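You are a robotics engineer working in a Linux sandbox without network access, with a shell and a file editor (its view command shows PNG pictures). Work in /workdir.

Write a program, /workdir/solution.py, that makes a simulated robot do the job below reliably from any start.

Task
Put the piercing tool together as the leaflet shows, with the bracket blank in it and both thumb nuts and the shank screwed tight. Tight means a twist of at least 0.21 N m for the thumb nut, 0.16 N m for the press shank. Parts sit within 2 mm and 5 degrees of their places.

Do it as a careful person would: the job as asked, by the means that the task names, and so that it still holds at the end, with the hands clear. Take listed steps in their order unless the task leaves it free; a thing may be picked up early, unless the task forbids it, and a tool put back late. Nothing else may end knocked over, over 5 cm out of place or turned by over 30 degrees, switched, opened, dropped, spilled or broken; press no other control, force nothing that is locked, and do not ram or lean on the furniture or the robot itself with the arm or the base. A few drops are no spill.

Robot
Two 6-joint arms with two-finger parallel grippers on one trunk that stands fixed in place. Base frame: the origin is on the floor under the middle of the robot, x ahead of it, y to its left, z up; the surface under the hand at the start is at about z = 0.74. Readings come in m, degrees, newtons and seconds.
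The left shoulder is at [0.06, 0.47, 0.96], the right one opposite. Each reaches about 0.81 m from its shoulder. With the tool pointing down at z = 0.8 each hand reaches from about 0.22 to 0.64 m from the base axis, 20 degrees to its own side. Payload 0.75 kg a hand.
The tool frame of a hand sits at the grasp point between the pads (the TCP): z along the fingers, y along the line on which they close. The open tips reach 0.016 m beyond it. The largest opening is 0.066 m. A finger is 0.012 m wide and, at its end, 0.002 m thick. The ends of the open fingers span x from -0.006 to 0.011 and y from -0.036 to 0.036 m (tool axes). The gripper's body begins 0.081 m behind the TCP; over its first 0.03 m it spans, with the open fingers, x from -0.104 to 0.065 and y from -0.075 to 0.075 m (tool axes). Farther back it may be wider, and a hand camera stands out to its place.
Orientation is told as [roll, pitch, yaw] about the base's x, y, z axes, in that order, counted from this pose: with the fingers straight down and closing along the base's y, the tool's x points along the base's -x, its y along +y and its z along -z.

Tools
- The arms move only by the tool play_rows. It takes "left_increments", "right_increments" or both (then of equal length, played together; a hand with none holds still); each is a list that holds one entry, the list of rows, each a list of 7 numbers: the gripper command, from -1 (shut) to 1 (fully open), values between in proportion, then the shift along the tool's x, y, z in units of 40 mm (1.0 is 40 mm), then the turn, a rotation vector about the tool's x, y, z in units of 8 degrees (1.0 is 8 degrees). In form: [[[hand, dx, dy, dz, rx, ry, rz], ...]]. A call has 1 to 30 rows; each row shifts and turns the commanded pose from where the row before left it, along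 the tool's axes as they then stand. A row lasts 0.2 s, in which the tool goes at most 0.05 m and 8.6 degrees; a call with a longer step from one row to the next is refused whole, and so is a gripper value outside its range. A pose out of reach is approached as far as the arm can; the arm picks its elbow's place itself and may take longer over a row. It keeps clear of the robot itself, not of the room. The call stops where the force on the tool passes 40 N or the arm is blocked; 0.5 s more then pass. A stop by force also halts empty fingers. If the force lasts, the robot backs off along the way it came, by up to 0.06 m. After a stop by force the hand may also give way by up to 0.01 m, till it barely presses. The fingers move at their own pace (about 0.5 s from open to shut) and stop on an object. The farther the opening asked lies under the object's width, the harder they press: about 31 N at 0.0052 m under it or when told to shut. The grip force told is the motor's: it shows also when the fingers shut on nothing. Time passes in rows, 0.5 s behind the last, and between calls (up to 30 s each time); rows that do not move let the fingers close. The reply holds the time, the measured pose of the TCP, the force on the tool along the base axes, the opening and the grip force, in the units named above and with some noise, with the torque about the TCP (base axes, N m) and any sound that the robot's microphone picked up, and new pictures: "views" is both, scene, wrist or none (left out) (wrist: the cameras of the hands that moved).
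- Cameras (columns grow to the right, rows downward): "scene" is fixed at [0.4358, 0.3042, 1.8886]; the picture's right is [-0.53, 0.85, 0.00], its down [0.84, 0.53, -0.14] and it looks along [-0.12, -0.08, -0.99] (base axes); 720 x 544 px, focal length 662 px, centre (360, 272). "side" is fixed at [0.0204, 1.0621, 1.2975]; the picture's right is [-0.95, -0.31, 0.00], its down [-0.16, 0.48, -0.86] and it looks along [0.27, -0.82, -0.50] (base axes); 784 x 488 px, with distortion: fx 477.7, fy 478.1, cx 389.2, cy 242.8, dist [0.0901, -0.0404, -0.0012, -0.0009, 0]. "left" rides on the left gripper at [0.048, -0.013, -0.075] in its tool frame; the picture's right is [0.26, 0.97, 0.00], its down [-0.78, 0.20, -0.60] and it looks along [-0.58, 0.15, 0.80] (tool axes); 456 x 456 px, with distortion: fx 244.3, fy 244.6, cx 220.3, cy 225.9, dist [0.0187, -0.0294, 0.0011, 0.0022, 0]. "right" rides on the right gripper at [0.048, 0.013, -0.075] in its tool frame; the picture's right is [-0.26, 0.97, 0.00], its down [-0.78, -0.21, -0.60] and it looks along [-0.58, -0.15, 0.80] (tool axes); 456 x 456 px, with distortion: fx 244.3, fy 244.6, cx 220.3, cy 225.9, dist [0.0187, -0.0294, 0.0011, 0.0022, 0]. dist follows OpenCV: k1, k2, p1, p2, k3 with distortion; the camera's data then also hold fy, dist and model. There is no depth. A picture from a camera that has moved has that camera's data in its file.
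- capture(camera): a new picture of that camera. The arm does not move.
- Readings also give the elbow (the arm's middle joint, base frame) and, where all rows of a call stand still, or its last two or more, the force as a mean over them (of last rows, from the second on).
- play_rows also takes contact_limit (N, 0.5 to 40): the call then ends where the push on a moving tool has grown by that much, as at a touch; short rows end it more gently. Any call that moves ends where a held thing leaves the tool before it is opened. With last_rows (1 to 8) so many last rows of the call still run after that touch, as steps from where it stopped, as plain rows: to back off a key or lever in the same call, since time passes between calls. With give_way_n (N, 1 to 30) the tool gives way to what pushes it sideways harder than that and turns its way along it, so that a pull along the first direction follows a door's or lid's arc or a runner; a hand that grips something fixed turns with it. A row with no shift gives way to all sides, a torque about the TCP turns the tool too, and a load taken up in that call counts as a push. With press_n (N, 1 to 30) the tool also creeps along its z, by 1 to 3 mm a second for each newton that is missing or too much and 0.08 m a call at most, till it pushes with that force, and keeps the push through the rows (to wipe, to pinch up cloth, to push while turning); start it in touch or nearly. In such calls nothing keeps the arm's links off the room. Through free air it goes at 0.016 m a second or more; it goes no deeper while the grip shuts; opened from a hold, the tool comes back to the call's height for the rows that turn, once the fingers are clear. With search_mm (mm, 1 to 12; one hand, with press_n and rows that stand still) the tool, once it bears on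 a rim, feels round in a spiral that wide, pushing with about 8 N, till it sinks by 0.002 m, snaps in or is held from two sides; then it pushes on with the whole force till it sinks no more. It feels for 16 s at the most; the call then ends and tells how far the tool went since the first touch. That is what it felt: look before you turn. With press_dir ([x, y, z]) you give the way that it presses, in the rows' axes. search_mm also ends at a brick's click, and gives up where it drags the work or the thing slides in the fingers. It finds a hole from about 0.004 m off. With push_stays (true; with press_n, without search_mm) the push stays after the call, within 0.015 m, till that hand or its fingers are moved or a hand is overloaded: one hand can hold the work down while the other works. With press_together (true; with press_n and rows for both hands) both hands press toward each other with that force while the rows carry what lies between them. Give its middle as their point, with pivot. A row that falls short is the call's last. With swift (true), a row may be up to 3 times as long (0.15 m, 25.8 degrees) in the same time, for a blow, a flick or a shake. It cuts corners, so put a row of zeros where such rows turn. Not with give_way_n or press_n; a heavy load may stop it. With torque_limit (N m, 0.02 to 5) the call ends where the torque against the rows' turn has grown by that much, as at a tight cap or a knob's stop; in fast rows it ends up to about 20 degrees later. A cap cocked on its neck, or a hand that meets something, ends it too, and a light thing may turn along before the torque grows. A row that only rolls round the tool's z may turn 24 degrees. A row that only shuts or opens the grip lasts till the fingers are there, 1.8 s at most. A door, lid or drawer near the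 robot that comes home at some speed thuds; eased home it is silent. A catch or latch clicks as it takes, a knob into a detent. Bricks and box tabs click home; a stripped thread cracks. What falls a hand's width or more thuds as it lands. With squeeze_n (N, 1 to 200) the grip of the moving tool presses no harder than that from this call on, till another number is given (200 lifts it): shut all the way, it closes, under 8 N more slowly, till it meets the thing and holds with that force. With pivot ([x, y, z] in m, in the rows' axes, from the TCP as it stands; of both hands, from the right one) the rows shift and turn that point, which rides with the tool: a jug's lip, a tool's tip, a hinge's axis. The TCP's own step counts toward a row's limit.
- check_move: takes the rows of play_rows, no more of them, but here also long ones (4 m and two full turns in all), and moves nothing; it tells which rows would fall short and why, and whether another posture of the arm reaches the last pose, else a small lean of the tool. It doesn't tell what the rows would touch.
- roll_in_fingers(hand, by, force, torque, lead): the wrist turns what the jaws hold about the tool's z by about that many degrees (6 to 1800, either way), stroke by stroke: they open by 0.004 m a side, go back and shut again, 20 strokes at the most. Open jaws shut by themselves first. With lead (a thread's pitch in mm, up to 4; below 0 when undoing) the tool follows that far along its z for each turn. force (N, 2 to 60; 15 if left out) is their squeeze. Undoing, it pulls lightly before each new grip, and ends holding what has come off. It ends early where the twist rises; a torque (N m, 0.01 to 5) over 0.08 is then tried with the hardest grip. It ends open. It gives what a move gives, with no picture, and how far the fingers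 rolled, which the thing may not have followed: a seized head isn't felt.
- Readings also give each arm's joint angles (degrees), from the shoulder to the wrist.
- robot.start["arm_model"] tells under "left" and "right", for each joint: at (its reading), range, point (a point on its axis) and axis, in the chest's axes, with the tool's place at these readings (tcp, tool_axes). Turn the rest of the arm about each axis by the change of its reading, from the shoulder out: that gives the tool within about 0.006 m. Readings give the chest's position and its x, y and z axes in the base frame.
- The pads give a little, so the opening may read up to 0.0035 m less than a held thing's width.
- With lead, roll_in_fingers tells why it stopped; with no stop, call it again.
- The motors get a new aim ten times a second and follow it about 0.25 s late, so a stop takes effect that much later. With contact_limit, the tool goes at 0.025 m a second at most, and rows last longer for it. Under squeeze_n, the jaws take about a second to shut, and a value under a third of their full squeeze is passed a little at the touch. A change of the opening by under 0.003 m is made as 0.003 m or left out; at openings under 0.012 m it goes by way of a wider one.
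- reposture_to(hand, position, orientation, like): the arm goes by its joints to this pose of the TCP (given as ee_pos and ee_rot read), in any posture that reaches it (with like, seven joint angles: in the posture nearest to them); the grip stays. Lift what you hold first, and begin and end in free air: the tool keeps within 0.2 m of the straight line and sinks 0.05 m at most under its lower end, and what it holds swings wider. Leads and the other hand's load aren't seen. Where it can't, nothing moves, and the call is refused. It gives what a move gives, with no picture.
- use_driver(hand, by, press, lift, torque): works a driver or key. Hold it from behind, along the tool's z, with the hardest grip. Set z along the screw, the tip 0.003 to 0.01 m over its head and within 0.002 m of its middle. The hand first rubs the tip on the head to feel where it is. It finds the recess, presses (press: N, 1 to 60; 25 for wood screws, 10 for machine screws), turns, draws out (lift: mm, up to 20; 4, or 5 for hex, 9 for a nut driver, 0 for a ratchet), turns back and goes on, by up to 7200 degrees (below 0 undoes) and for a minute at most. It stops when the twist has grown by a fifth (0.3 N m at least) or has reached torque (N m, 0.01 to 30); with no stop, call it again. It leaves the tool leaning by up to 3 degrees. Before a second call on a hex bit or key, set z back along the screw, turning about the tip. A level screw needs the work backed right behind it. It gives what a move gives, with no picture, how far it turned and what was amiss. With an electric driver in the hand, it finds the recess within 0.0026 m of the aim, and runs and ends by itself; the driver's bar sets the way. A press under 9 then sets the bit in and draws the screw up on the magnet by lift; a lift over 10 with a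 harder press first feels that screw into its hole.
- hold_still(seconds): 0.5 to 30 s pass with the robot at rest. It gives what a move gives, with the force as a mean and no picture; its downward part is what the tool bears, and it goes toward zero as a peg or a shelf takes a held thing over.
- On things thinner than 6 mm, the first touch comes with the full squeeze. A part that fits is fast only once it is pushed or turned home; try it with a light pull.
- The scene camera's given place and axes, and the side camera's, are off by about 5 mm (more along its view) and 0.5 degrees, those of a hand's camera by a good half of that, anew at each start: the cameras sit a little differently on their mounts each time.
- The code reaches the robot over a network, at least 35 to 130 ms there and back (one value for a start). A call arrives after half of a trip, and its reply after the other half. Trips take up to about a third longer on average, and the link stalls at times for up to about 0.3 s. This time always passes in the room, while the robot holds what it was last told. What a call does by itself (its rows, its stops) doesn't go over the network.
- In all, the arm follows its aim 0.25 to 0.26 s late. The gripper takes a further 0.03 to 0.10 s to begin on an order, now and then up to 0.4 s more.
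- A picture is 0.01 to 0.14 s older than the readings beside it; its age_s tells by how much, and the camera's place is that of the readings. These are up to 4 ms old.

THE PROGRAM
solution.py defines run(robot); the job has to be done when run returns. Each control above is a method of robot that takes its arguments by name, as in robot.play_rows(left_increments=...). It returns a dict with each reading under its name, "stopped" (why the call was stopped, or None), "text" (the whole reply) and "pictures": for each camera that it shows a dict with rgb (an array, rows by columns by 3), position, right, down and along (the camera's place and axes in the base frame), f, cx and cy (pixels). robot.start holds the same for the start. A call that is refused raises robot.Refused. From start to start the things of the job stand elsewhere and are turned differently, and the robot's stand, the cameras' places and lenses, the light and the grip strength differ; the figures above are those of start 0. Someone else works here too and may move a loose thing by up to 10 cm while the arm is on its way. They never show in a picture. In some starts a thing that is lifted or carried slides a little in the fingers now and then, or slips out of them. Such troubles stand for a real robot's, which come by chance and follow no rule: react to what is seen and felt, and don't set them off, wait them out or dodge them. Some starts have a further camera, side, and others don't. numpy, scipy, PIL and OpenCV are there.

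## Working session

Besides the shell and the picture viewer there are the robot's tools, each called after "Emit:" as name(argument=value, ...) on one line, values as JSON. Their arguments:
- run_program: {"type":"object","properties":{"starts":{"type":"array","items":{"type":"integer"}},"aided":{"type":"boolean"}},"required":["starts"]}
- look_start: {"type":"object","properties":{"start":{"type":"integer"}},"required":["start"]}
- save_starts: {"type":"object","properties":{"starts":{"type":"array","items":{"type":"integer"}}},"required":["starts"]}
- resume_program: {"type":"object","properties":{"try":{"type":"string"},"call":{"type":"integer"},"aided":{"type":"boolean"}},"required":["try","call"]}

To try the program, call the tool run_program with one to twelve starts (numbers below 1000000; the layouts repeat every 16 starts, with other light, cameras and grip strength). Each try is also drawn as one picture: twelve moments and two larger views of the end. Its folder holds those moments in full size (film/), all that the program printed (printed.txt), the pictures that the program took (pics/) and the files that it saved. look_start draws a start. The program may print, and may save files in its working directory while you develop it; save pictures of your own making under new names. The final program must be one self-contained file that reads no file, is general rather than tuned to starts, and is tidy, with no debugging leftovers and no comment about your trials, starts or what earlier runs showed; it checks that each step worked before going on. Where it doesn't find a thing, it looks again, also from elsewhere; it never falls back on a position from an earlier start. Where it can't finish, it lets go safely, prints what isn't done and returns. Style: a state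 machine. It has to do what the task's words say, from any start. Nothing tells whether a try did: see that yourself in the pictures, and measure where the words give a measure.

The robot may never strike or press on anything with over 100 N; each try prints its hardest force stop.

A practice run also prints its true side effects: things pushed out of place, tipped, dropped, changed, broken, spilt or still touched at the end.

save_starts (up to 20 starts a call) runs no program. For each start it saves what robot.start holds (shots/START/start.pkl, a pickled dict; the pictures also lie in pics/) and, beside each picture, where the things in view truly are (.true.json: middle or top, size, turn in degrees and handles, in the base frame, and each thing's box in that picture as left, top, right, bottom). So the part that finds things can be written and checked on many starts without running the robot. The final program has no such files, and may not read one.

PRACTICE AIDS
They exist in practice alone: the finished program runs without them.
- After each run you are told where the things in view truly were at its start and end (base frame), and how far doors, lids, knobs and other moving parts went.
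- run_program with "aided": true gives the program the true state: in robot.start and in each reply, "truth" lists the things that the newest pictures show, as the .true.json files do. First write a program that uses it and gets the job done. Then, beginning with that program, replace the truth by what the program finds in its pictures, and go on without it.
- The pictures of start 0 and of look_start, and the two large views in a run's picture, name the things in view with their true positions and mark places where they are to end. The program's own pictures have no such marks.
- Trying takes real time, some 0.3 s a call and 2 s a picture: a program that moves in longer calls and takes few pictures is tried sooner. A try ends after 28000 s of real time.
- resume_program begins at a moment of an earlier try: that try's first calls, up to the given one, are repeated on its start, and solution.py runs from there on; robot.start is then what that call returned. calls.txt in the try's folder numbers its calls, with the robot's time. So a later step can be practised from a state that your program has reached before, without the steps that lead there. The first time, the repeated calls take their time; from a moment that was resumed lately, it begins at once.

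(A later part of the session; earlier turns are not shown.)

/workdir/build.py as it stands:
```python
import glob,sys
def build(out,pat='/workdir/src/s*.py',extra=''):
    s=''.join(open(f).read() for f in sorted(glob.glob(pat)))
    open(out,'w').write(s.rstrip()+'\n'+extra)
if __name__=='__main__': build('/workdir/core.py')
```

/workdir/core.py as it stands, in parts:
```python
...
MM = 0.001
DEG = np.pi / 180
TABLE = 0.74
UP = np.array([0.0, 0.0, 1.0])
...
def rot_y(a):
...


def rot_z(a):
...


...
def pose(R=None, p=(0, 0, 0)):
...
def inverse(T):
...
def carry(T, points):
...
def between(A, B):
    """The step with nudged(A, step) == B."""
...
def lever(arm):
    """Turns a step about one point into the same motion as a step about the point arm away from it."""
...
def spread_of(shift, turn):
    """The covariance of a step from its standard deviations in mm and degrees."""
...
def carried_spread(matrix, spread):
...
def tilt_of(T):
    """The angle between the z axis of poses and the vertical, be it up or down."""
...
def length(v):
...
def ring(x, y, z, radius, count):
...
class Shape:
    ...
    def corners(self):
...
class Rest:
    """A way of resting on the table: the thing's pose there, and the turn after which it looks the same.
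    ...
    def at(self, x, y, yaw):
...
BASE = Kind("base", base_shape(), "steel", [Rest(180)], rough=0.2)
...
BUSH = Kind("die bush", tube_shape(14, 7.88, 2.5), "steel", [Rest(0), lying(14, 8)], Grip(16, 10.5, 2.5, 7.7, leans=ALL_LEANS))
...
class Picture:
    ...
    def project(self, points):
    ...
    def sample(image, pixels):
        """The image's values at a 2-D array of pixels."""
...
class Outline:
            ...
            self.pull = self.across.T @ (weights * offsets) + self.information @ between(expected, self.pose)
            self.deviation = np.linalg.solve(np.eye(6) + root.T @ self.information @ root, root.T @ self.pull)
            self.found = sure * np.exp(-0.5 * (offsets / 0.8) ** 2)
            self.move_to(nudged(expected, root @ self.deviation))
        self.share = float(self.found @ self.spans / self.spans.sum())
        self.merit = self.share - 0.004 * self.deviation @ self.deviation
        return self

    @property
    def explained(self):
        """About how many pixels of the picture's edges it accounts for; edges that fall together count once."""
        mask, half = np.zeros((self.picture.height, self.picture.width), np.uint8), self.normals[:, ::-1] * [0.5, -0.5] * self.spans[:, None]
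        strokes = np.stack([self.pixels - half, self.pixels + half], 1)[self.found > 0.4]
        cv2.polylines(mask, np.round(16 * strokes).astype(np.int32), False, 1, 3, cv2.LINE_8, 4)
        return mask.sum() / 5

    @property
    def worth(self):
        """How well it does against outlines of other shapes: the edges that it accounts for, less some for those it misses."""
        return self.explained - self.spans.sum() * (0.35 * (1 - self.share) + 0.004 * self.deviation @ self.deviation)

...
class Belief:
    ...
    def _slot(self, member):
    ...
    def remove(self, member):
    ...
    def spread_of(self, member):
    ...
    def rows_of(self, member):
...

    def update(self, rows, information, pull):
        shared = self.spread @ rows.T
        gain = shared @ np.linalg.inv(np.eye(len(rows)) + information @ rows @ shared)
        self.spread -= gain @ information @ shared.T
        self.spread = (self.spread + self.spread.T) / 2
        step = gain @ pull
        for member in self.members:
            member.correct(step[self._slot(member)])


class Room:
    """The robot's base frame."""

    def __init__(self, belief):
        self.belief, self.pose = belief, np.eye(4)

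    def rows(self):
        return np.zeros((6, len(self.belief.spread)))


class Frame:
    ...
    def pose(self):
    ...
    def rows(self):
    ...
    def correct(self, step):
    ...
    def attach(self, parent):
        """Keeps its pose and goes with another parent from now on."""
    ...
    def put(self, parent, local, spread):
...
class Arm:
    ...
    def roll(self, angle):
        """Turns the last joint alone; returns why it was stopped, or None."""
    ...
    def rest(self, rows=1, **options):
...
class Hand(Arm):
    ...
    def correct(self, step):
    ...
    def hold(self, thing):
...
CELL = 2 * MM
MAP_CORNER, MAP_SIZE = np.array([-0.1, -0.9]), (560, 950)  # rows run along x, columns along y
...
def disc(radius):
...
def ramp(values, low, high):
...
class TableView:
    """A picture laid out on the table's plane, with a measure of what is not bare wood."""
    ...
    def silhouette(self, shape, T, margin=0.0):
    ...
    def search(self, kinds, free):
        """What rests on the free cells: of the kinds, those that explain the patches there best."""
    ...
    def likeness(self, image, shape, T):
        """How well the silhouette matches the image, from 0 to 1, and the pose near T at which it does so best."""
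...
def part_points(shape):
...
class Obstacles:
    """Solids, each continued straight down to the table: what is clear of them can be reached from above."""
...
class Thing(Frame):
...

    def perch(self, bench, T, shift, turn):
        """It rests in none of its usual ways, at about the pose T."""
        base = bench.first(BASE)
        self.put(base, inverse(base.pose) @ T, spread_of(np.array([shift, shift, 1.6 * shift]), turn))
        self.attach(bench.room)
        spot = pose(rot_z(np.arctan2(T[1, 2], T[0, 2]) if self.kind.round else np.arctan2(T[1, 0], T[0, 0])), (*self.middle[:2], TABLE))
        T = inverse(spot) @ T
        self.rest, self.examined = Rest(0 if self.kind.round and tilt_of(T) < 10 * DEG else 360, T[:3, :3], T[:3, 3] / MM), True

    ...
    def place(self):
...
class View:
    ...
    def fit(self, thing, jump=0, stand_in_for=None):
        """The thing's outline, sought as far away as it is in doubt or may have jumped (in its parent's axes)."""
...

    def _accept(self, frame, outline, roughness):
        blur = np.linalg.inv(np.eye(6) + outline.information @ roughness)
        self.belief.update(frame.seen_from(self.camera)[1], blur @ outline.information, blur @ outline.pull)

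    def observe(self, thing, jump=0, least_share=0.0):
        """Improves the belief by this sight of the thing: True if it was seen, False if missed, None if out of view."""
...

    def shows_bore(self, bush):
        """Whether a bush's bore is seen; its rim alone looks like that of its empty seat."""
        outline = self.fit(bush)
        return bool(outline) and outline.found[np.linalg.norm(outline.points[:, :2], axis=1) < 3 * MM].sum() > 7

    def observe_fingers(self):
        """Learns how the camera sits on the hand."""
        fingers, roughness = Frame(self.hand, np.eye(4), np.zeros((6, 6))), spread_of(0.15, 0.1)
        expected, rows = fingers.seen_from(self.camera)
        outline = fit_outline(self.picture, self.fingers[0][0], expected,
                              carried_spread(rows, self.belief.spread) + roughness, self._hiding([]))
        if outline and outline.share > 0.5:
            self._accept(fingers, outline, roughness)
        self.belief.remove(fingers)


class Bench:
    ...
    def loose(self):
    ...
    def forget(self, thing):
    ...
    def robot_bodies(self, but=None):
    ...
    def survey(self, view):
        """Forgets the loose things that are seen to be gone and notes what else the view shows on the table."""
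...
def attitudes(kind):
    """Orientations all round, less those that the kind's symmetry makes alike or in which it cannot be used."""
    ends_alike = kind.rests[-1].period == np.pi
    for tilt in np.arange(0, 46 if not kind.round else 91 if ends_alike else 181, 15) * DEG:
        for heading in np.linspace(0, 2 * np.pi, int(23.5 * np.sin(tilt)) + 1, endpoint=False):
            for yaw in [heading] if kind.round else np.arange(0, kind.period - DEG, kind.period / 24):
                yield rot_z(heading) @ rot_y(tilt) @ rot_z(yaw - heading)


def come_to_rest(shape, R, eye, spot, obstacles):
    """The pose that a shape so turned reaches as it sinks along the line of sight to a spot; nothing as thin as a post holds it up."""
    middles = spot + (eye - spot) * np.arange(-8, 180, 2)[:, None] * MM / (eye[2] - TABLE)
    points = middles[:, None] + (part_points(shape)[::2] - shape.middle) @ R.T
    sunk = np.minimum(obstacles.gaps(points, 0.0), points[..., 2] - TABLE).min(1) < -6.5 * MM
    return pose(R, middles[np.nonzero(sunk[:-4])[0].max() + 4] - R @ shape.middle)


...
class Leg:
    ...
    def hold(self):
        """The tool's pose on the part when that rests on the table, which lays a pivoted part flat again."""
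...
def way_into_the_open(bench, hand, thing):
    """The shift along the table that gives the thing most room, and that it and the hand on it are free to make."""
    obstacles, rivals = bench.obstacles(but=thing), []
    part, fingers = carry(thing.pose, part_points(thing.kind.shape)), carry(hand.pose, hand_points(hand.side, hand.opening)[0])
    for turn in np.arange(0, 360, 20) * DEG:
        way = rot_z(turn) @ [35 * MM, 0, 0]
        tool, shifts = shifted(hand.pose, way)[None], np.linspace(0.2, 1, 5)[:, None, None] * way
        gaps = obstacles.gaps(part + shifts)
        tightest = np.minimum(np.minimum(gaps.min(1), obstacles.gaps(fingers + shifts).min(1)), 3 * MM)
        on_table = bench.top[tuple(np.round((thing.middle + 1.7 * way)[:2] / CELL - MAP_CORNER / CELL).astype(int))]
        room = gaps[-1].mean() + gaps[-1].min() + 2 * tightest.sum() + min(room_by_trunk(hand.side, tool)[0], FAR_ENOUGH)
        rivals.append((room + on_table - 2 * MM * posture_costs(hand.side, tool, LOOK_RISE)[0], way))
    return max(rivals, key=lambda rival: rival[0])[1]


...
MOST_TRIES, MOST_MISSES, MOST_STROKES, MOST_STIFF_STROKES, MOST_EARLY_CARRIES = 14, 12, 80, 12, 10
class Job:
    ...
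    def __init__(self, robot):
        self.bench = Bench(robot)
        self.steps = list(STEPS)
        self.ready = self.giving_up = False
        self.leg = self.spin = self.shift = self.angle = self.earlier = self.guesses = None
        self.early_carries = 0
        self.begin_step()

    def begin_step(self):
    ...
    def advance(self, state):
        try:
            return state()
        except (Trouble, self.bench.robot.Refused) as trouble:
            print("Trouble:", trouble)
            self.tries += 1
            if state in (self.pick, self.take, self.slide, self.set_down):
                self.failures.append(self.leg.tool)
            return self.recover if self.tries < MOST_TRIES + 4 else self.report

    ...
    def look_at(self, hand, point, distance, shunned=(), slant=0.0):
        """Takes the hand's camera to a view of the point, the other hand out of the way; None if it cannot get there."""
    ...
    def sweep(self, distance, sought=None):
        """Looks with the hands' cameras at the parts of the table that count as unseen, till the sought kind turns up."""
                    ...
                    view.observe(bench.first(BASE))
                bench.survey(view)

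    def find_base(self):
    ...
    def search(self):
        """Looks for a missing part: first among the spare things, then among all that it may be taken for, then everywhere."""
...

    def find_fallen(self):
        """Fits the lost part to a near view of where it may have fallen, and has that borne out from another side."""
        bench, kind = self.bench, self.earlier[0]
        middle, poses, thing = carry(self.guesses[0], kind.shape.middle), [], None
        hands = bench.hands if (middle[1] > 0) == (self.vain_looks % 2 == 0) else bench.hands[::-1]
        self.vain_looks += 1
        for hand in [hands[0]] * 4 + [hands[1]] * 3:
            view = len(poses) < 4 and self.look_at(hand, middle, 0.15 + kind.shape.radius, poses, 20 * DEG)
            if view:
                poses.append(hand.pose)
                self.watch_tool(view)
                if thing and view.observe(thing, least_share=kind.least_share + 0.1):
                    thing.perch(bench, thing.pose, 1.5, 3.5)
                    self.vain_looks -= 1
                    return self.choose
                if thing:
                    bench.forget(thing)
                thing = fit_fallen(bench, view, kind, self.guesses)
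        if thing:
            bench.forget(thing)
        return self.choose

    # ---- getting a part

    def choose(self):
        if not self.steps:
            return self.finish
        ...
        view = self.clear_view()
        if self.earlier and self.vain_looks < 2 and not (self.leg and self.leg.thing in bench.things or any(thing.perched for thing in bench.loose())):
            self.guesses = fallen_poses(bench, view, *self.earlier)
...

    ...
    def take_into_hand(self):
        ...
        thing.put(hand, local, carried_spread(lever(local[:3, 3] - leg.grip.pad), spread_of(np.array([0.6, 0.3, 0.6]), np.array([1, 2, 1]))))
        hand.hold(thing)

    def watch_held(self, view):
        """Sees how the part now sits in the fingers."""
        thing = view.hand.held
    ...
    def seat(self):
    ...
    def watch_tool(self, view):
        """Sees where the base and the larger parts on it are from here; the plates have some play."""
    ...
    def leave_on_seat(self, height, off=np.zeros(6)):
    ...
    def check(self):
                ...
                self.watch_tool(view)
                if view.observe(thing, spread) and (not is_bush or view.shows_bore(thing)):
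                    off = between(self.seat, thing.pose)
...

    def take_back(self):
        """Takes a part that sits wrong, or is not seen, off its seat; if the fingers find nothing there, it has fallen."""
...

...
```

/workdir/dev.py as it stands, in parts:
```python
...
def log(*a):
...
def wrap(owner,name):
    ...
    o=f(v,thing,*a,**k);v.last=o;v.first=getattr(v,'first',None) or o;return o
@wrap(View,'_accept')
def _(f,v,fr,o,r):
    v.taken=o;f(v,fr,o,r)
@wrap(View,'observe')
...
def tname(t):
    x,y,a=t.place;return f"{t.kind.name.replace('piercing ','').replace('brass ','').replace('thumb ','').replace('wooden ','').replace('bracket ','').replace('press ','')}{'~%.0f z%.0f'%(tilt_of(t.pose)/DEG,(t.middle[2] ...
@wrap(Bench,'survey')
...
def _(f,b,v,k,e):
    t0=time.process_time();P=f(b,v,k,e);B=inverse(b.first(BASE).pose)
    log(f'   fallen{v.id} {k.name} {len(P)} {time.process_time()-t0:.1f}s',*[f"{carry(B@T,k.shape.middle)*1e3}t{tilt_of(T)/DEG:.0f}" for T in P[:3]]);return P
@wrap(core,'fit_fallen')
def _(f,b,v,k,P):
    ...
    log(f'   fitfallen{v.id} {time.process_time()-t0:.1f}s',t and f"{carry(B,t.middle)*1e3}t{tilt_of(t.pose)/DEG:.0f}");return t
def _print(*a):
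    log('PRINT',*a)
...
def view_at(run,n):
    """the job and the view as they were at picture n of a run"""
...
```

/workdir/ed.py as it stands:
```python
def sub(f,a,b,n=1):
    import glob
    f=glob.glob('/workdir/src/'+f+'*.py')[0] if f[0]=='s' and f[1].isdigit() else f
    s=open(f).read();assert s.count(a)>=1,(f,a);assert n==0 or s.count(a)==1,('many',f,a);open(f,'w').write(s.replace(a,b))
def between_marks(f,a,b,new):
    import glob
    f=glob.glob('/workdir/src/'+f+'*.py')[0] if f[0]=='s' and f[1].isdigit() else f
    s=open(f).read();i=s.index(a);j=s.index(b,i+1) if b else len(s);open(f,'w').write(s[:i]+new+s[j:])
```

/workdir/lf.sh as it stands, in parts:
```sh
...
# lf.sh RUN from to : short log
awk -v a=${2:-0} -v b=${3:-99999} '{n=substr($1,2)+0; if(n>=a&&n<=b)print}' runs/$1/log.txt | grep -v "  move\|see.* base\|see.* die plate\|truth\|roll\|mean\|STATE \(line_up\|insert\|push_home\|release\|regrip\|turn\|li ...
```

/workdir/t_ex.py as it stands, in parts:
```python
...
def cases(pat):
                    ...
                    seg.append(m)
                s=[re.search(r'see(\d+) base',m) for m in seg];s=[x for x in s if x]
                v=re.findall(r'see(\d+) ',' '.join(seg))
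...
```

View /workdir/v/a.png

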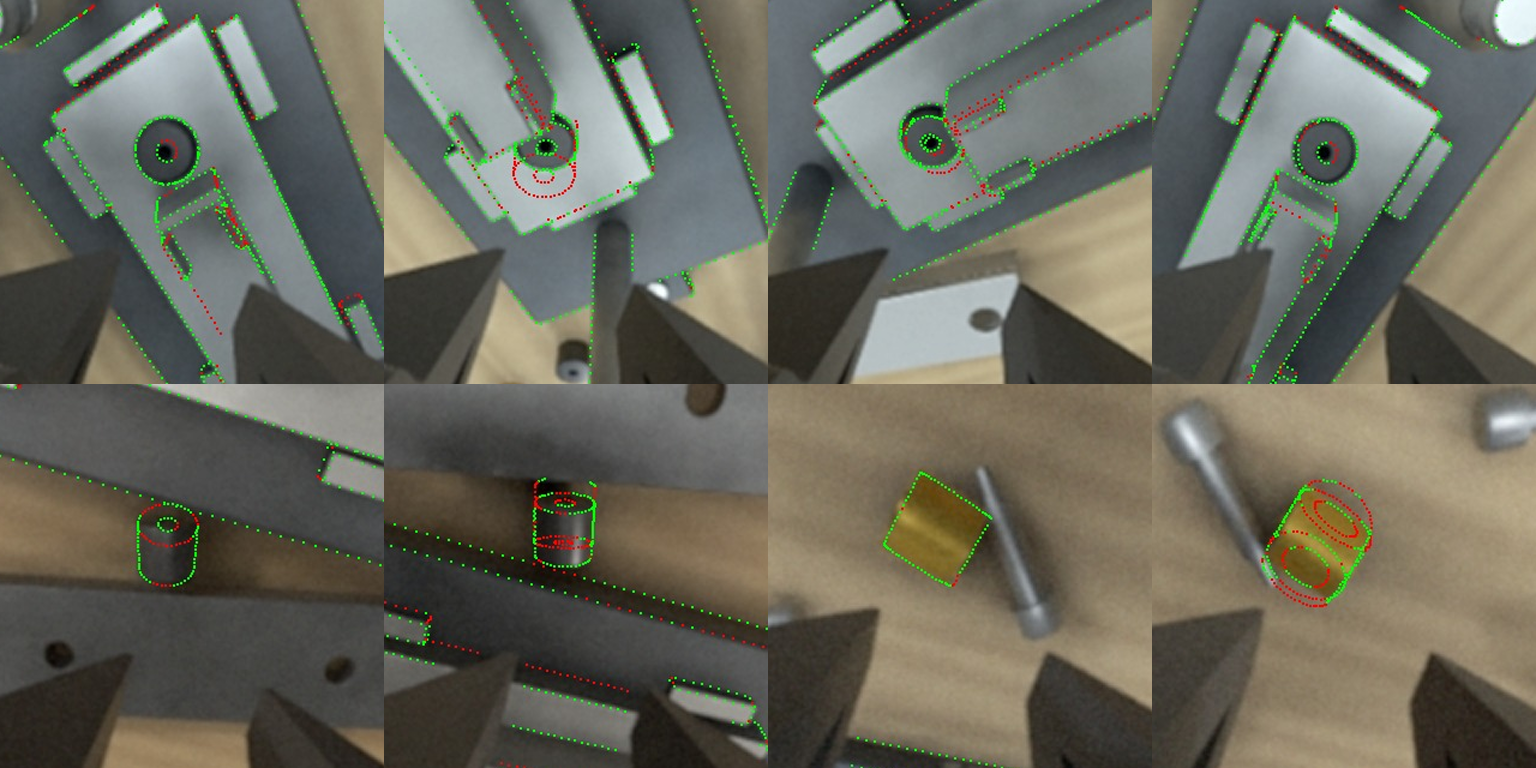

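```bash
cd /workdir && cat > src/s62_fallen.py <<'EOF'
# ------------------------------------------------------------------ finding a part that has fallen

LYING_LEVEL = spread_of(np.array([3, 3, 0.3]), np.array([0.2, 0.2, 5]))
PROPPED_UP = spread_of(np.array([2.5, 2.5, 4]), 4)


def level_attitudes(kind):
    return [rest.at(0, 0, yaw)[:3, :3] for rest in kind.rests for yaw in np.arange(0, rest.period + 1e-9, rest.period / 24 or 1)[:24]]


def other_attitudes(kind):
    """Orientations all round, less those that the kind's symmetry makes alike or in which it cannot be used."""
    ends_alike = kind.rests[-1].period == np.pi
    return [rot_z(heading) @ rot_y(tilt) @ rot_z(yaw - heading)
            for tilt in np.arange(15, 46 if not kind.round else 91 if ends_alike else 166, 15) * DEG
            for heading in np.linspace(0, 2 * np.pi, int(23.5 * np.sin(tilt)) + 1, endpoint=False)
            for yaw in ([heading] if kind.round else np.linspace(0, kind.period, 24, endpoint=False))]


def come_to_rest(shape, R, eye, spot, obstacles):
    """The pose that a shape so turned reaches as it sinks along the line of sight to a spot; nothing as thin as a post holds it up."""
    sight = (eye - spot) / (eye[2] - TABLE)
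    middles = spot + sight * np.arange(-8, 180, 2)[:, None] * MM
    points = middles[:, None] + (part_points(shape) - shape.middle) @ R.T
    gaps = np.minimum(obstacles.gaps(points, 0.0), points[..., 2] - TABLE).min(1)
    sunk = np.nonzero(gaps < -6.5 * MM)[0].max()
    return pose(R, middles[sunk] - gaps[sunk] * sight - R @ shape.middle)


def fallen_poses(bench, view, kind, earlier):
    """Poses, each with its spread, at which a part would explain how the view from above differs from an earlier picture."""
    table, before = (TableView(picture, view.camera.pose, bench.robot_bodies()) for picture in (view.picture, earlier))
    change = table.logs - before.logs
    change = ramp(np.abs(change - np.median(change[table.known], 0)).max(2), 0.12, 0.3) * table.colours[kind.colour] * table.known
    for thing in list(bench.things):
        cells = table.silhouette(thing.kind.shape, thing.pose)
        if thing in bench.loose() and not thing.examined and change[cells].sum() > 0.5 * cells.sum():
            bench.forget(thing)
        elif thing.kind is kind:
            change *= ~table.silhouette(kind.shape, thing.pose, 4 * MM)
    _, _, stats, middles = cv2.connectedComponentsWithStats(cv2.morphologyEx((change > 0.4).astype(np.uint8), cv2.MORPH_CLOSE, disc(4 * MM)))
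    size, best = table.silhouette(kind.shape, kind.rests[-1].at(0.4, 0, 0)).sum(), (0.6, [])
    ways = ((level_attitudes(kind), Obstacles([]), LYING_LEVEL, 16), (level_attitudes(kind), bench.obstacles(), LYING_LEVEL, 16),
            (other_attitudes(kind), bench.obstacles(), PROPPED_UP, 80))
    for area, middle in zip(stats[1:, cv2.CC_STAT_AREA], middles[1:]):
        if 0.25 * size < area < 4 * size:
            spot, found = np.append(MAP_CORNER + CELL * middle[::-1], TABLE), []
            for attitudes, obstacles, spread, count in ways:
                rivals = [table.likeness(change, kind.shape, come_to_rest(kind.shape, R, table.eye, spot, obstacles)) for R in attitudes]
                found += [(*rival, spread) for rival in sorted(rivals, key=lambda rival: -rival[0])[:count]]
            found.sort(key=lambda rival: -rival[0])
            best = max(best, (found[0][0], [rival[1:] for rival in found]), key=lambda patch: patch[0])
    return best[1]


class Guess(Thing):
    """A fallen part at one of the poses that it may have, with how well the views so far bear that out."""

    def __init__(self, bench, kind, T, spread):
        super().__init__(bench.room, kind, kind.rests[0], (0, 0, 0), 0, 0)
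        base = bench.first(BASE)
        local = inverse(base.pose) @ T
        self.put(base, local, carried_spread(lever(-local[:3, :3] @ kind.shape.middle), spread))
        self.attach(bench.room)
        self.odds, self.worth, self.shares = 1.15 if spread is LYING_LEVEL else 1.0, 0.0, []

    def weigh(self, view):
        outline = view.fit(self)
        if outline:
            self.worth += self.odds * outline.worth
            self.shares.append(outline.share)
            view.accept(self, outline, self.kind.roughness, alone=True)

    @property
    def borne_out(self):
        return len(self.shares) > 1 and np.mean(self.shares) > self.kind.least_share + 0.08

    def adopt(self, bench):
        """Makes it one of the known things, with a rest of its own."""
        T = self.pose
        ahead = T[:, 2] if self.kind.round else T[:, 0]
        T = inverse(pose(rot_z(np.arctan2(ahead[1], ahead[0])), (*self.middle[:2], TABLE))) @ T
        self.rest, self.examined = Rest(0 if self.kind.round and tilt_of(T) < 10 * DEG else 360, T[:3, :3], T[:3, 3] / MM), True
        bench.things.append(self)
EOF
cat > e2.py <<'EOF'
from ed import *
between_marks('s60','    def perch(self','    @property\n    def place(self):','''    @property
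    def fallen(self):
        return self.rest not in self.kind.rests

''')
between_marks('s60','    def shows_bore(self','    def observe_fingers','''    def shows_bore(self, seat):
        """Whether the dark bore of a bush is where it is when that sits home; its rim alone looks like that of the empty seat."""
        grid = np.arange(-30, 31) * 0.25 * MM
        face = np.dstack([*np.meshgrid(grid, grid), np.full((61, 61), BUSH.shape.corners[:, 2].max())])
        light = np.log(self.picture.sample(self.picture.tones[..., 0], self.picture.project(carry(inverse(self.camera.pose) @ seat, face))) + 8)
        light, steps = cv2.blur(light, (7, 7)), np.round(ring(0, 0, 0, 18, 10)[:, :2]).astype(int)
        contrast = np.min([np.roll(light, step, (0, 1)) for step in steps], 0) - light
        return contrast[np.hypot(*np.meshgrid(grid, grid)) < 1.3 * MM].max() > 0.5

''')
sub('s60','_accept(','accept(',0)
sub('s60','''    def accept(self, frame, outline, roughness):
''','''    def accept(self, frame, outline, roughness, alone=False):
''')
sub('s60','blur @ outline.information, blur @ outline.pull)','blur @ outline.information, blur @ outline.pull, frame if alone else None)')
between_marks('s44','    def update(self','class Room','''    def update(self, rows, information, pull, only=None):
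        """Takes in a measurement; with only, all other members stay as they are."""
        shared = self.spread @ rows.T
        gain = shared @ np.linalg.inv(np.eye(len(rows)) + information @ rows @ shared)
        learns = self.rows_of(only).any(0) if only else np.ones(len(shared), bool)
        self.spread -= gain @ information @ shared.T * (learns | learns[:, None])
        self.spread = (self.spread + self.spread.T) / 2
        step = gain @ pull
        for member in [only] if only else self.members:
            member.correct(step[self._slot(member)])


''')
between_marks('s80','    def find_fallen(self):','    # ---- getting a part','''    def find_fallen(self):
        """Looks from three sides at where the lost part may have fallen, and keeps the pose that the views bear out best."""
        bench, poses = self.bench, []
        guesses = [Guess(bench, self.earlier[0], *start) for start in self.fallen_poses]
        middle, radius = guesses[0].middle, guesses[0].kind.shape.radius
        first, second = bench.hands if (middle[1] > 0) == (self.vain_looks == 1) else bench.hands[::-1]
        try:
            for hand, slant in ((first, 15), (first, 35), (first, 35), (second, 15), (second, 35), (second, 35)):
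                view = len(poses) < 3 and self.look_at(hand, middle, 0.14 + radius, poses, slant * DEG)
                if view:
                    poses.append(hand.pose)
                    self.watch_tool(view)
                    for guess in guesses:
                        guess.weigh(view)
                    guesses.sort(key=lambda guess: -guess.worth)
                    while len(guesses) > 60 // len(poses):
                        bench.belief.remove(guesses.pop())
            if guesses[0].borne_out:
                guesses.pop(0).adopt(bench)
                self.vain_looks = 0
        finally:
            for guess in guesses:
                bench.belief.remove(guess)
        return self.choose

''')
sub('s80','self.earlier = self.guesses = None','self.earlier = self.fallen_poses = None')
between_marks('s80','        if self.earlier and self.vain_looks','        bench.survey(view)\n        self.leg = self.early','''        lost = not (self.leg and self.leg.thing in bench.things or any(thing.fallen for thing in bench.loose()))
        if lost and self.earlier and self.vain_looks < 2:
            self.vain_looks += 1
            self.fallen_poses = fallen_poses(bench, view, *self.earlier)
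            if self.fallen_poses:
                return self.find_fallen
''')
sub('s80','.perched','.fallen',0)
sub('s80','''        hand.hold(thing)

    def watch_held''','''        hand.hold(thing)
        self.vain_looks = 0

    def watch_held''')
between_marks('s80','''                if view.observe(thing, spread) and (not is_bush''','''        self.tries += 1
        if self.tries > MOST_TRIES:''','''                if is_bush and view.shows_bore(self.seat):
                    return self.next_step(np.zeros(6))
                if view.observe(thing, spread):
                    off = between(self.seat, thing.pose)
                    if not is_bush and length(off[:2]) < 2 * MM and -2.8 * MM < off[2] < 2.2 * MM and tilt_of(thing.pose) < 4 * DEG:
                        if step.torque and self.pulls < 2:
                            break
                        return self.next_step(off * [1, 1, 0, 0, 0, not thing.kind.round])
''')
sub('s80','''    def take_back(self):''','''    def next_step(self, off):
        self.leave_on_seat(0, off)
        self.steps.pop(0)
        self.begin_step()
        return self.choose

    def take_back(self):''')
sub('s70','''        rivals.append((room + on_table''','''        room += obstacles.gaps((thing.middle + way + 0.1 * UP)[None], 0.12)[0]
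        rivals.append((room + on_table''')
sub('dev.py','t.perched','t.fallen');sub('dev.py',"'_accept')\ndef _(f,v,fr,o,r):\n    v.taken=o;f(v,fr,o,r)","'accept')\ndef _(f,v,fr,o,r,**k):\n    v.taken=o;f(v,fr,o,r,**k)")
sub('dev.py','for T in P[:3]]','for T,_ in P[:3]]')
between_marks('dev.py',"@wrap(core,'fit_fallen')",'def _print','''@wrap(Guess,'adopt')
def _(f,t,b):
    f(t,b);log(f"   adopt {carry(inverse(b.first(BASE).pose),t.middle)*1e3}t{tilt_of(t.pose)/DEG:.0f} odds {t.odds}",np.array(t.shares)*100)
''')
EOF
python e2.py && python build.py && cat > t_x.py <<'EOF'
from dev import *
import re,glob,dev,core,inspect
dev.log=lambda *a:None
src=inspect.getsource(core).split('def shows_bore')[1].split('def observe_fingers')[0]
src='def cb'+src.replace('\n    ','\n').replace('return contrast[np.hypot(*np.meshgrid(grid, grid)) < 1.3 * MM].max() > 0.5','R=np.hypot(*np.meshgrid(grid,grid));return contrast[R<1.3*MM].max(),R.flat[np.where(R<3*MM,contrast,-9).argmax()]*1e3')
exec(src)
for d in sorted(glob.glob('runs/03[2-8]_start*')+glob.glob('runs/04*_start*')):
    run=d.split('/')[1]
    if not os.path.exists(d+'/log.txt'): continue
    st='';out=[]
    for l in open(d+'/log.txt'):
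        if 'STATE' in l: st=l
        r=re.search(r'see(\d+) base',l)
        if r and 'STATE check die bush' in st and os.path.exists(f'{d}/w/v{r.group(1)}.pk'):
            try: j,v=view_at(run,int(r.group(1)))
            except Exception as e: continue
            j.watch_tool(v);c,o=cb(v,j.seat)
            out.append(f'{r.group(1)}:{c:.2f}/{o:.1f}')
    if out: print(run[:3]+run[9:],*out,end=' | ')
EOF
python t_x.py
```

```text
03221 93:1.89/0.8 133:1.54/0.6 | 03222 102:1.55/0.7 170:1.39/0.6 | 03224 136:1.67/0.2 224:1.54/0.6 | 03225 119:1.88/0.4 160:1.60/0.5 | 03232 139:1.80/0.2 190:1.70/0.8 | 03244 106:1.59/0.8 138:1.68/0.0 | 03246 104:1.68/0.8 168:0.92/0.6 | 03250 371:1.67/1.0 444:1.35/0.8 | 03749 95:2.04/0.7 145:1.45/0.6 | 03752 96:2.01/0.7 142:1.63/0.7 | 03755 152:1.76/0.4 192:1.26/0.6 | 03758 217:1.55/0.4 265:1.59/0.8 | 03759 115:1.89/0.2 150:1.67/0.5 | 03760 126:1.99/0.5 208:1.34/0.8 | 03761 122:1.73/0.8 163:1.61/0.6 | 03763 112:1.53/0.4 160:1.26/0.6 | 03864 110:-0.19/2.5 134:0.05/2.9 137:-0.35/2.4 140:0.02/2.9 197:1.60/0.5 | 03865 122:1.66/0.6 219:1.59/0.6 | 03867 136:0.15/2.9 138:-0.92/2.8 140:-0.25/2.3 | 03869 142:2.00/0.2 237:1.50/0.6 | 03871 163:1.70/1.0 255:1.36/0.6 | 03873 125:1.69/0.7 252:1.42/0.2 | 04164 112:-0.37/2.8 114:-0.42/2.8 116:0.25/2.8 209:1.76/0.2 | 04267 138:0.07/2.9 140:-0.58/2.9 142:0.58/1.8 207:2.09/0.5 | 04483 97:-0.17/2.5 99:-0.27/2.9 101:0.18/2.5 274:1.83/0.0 332:1.45/0.6 | 04484 101:2.08/0.4 217:1.60/0.2 | 04485 103:1.96/0.5 152:1.69/0.4 | 04488 104:-0.00/2.9 106:-0.21/2.9 108:0.16/2.3 186:1.97/0.5 213:-0.32/2.8 216:-0.31/2.8 219:0.19/0.0 287:1.54/0.8 | 04489 128:-0.13/2.9 130:-0.39/2.9 132:-0.28/2.8 183:1.92/0.2 185:1.78/0.8 187:1.79/0.4 | 04491 106:1.63/0.0 136:-0.13/2.8 138:0.30/0.8 141:-0.27/2.9 191:1.38/0.6 | 
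```

```bash
cd /workdir; ls; grep -n "shows_bore" -r src | head; cat src/s62_fallen.py
```

```text
__pycache__
base.pkl
blank.pkl
block.pkl
build.py
cal.py
cal_base.py
cal_blank.py
cal_finger.py
cal_more.py
cal_parts.py
cal_stack.py
core.py
crop.py
dev.py
die.pkl
e1.py
e2.py
ed.py
ex1.pk
ex2.pk
exp_survey.py
fr_an.py
hk.py
kfit.py
kin.py
lf.sh
lg.py
m.py
mk.py
mont.py
nut.pkl
pics
plot.py
pp.pkl
punch.pkl
rs.py
runs
shank.pkl
shots
show.py
sm.py
solution.py
src
src_bak_039
st.sh
start0
store
t_all.py
t_c.py
t_col.py
t_d.py
t_ekf.py
t_err.py
t_ex.py
t_f.py
t_find.py
t_grip.py
t_jump.py
t_map.py
t_plan.py
t_why.py
t_x.py
t_y.py
tp.pkl
tw.py
v
xlib.py
src/s60_bench.py:116:    def shows_bore(self, seat):
src/s80_job.py:549:                if is_bush and view.shows_bore(self.seat):
# ------------------------------------------------------------------ finding a part that has fallen

LYING_LEVEL = spread_of(np.array([3, 3, 0.3]), np.array([0.2, 0.2, 5]))
PROPPED_UP = spread_of(np.array([2.5, 2.5, 4]), 4)


def level_attitudes(kind):
    return [rest.at(0, 0, yaw)[:3, :3] for rest in kind.rests for yaw in np.arange(0, rest.period + 1e-9, rest.period / 24 or 1)[:24]]


def other_attitudes(kind):
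    """Orientations all round, less those that the kind's symmetry makes alike or in which it cannot be used."""
    ends_alike = kind.rests[-1].period == np.pi
    return [rot_z(heading) @ rot_y(tilt) @ rot_z(yaw - heading)
            for tilt in np.arange(15, 46 if not kind.round else 91 if ends_alike else 166, 15) * DEG
            for heading in np.linspace(0, 2 * np.pi, int(23.5 * np.sin(tilt)) + 1, endpoint=False)
            for yaw in ([heading] if kind.round else np.linspace(0, kind.period, 24, endpoint=False))]


def come_to_rest(shape, R, eye, spot, obstacles):
    """The pose that a shape so turned reaches as it sinks along the line of sight to a spot; nothing as thin as a post holds it up."""
    sight = (eye - spot) / (eye[2] - TABLE)
    middles = spot + sight * np.arange(-8, 180, 2)[:, None] * MM
    points = middles[:, None] + (part_points(shape) - shape.middle) @ R.T
    gaps = np.minimum(obstacles.gaps(points, 0.0), points[..., 2] - TABLE).min(1)
    sunk = np.nonzero(gaps < -6.5 * MM)[0].max()
    return pose(R, middles[sunk] - gaps[sunk] * sight - R @ shape.middle)


def fallen_poses(bench, view, kind, earlier):
    """Poses, each with its spread, at which a part would explain how the view from above differs from an earlier picture."""
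    table, before = (TableView(picture, view.camera.pose, bench.robot_bodies()) for picture in (view.picture, earlier))
    change = table.logs - before.logs
    change = ramp(np.abs(change - np.median(change[table.known], 0)).max(2), 0.12, 0.3) * table.colours[kind.colour] * table.known
    for thing in list(bench.things):
        cells = table.silhouette(thing.kind.shape, thing.pose)
        if thing in bench.loose() and not thing.examined and change[cells].sum() > 0.5 * cells.sum():
            bench.forget(thing)
        elif thing.kind is kind:
            change *= ~table.silhouette(kind.shape, thing.pose, 4 * MM)
    _, _, stats, middles = cv2.connectedComponentsWithStats(cv2.morphologyEx((change > 0.4).astype(np.uint8), cv2.MORPH_CLOSE, disc(4 * MM)))
    size, best = table.silhouette(kind.shape, kind.rests[-1].at(0.4, 0, 0)).sum(), (0.6, [])
    ways = ((level_attitudes(kind), Obstacles([]), LYING_LEVEL, 16), (level_attitudes(kind), bench.obstacles(), LYING_LEVEL, 16),
            (other_attitudes(kind), bench.obstacles(), PROPPED_UP, 80))
    for area, middle in zip(stats[1:, cv2.CC_STAT_AREA], middles[1:]):
        if 0.25 * size < area < 4 * size:
            spot, found = np.append(MAP_CORNER + CELL * middle[::-1], TABLE), []
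            for attitudes, obstacles, spread, count in ways:
                rivals = [table.likeness(change, kind.shape, come_to_rest(kind.shape, R, table.eye, spot, obstacles)) for R in attitudes]
                found += [(*rival, spread) for rival in sorted(rivals, key=lambda rival: -rival[0])[:count]]
            found.sort(key=lambda rival: -rival[0])
            best = max(best, (found[0][0], [rival[1:] for rival in found]), key=lambda patch: patch[0])
    return best[1]


class Guess(Thing):
    """A fallen part at one of the poses that it may have, with how well the views so far bear that out."""

    def __init__(self, bench, kind, T, spread):
        super().__init__(bench.room, kind, kind.rests[0], (0, 0, 0), 0, 0)
        base = bench.first(BASE)
        local = inverse(base.pose) @ T
        self.put(base, local, carried_spread(lever(-local[:3, :3] @ kind.shape.middle), spread))
        self.attach(bench.room)
        self.odds, self.worth, self.shares = 1.15 if spread is LYING_LEVEL else 1.0, 0.0, []

    def weigh(self, view):
        outline = view.fit(self)
        if outline:
            self.worth += self.odds * outline.worth
            self.shares.append(outline.share)
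            view.accept(self, outline, self.kind.roughness, alone=True)

    @property
    def borne_out(self):
        return len(self.shares) > 1 and np.mean(self.shares) > self.kind.least_share + 0.08

    def adopt(self, bench):
        """Makes it one of the known things, with a rest of its own."""
        T = self.pose
        ahead = T[:, 2] if self.kind.round else T[:, 0]
        T = inverse(pose(rot_z(np.arctan2(ahead[1], ahead[0])), (*self.middle[:2], TABLE))) @ T
        self.rest, self.examined = Rest(0 if self.kind.round and tilt_of(T) < 10 * DEG else 360, T[:3, :3], T[:3, 3] / MM), True
        bench.things.append(self)
```

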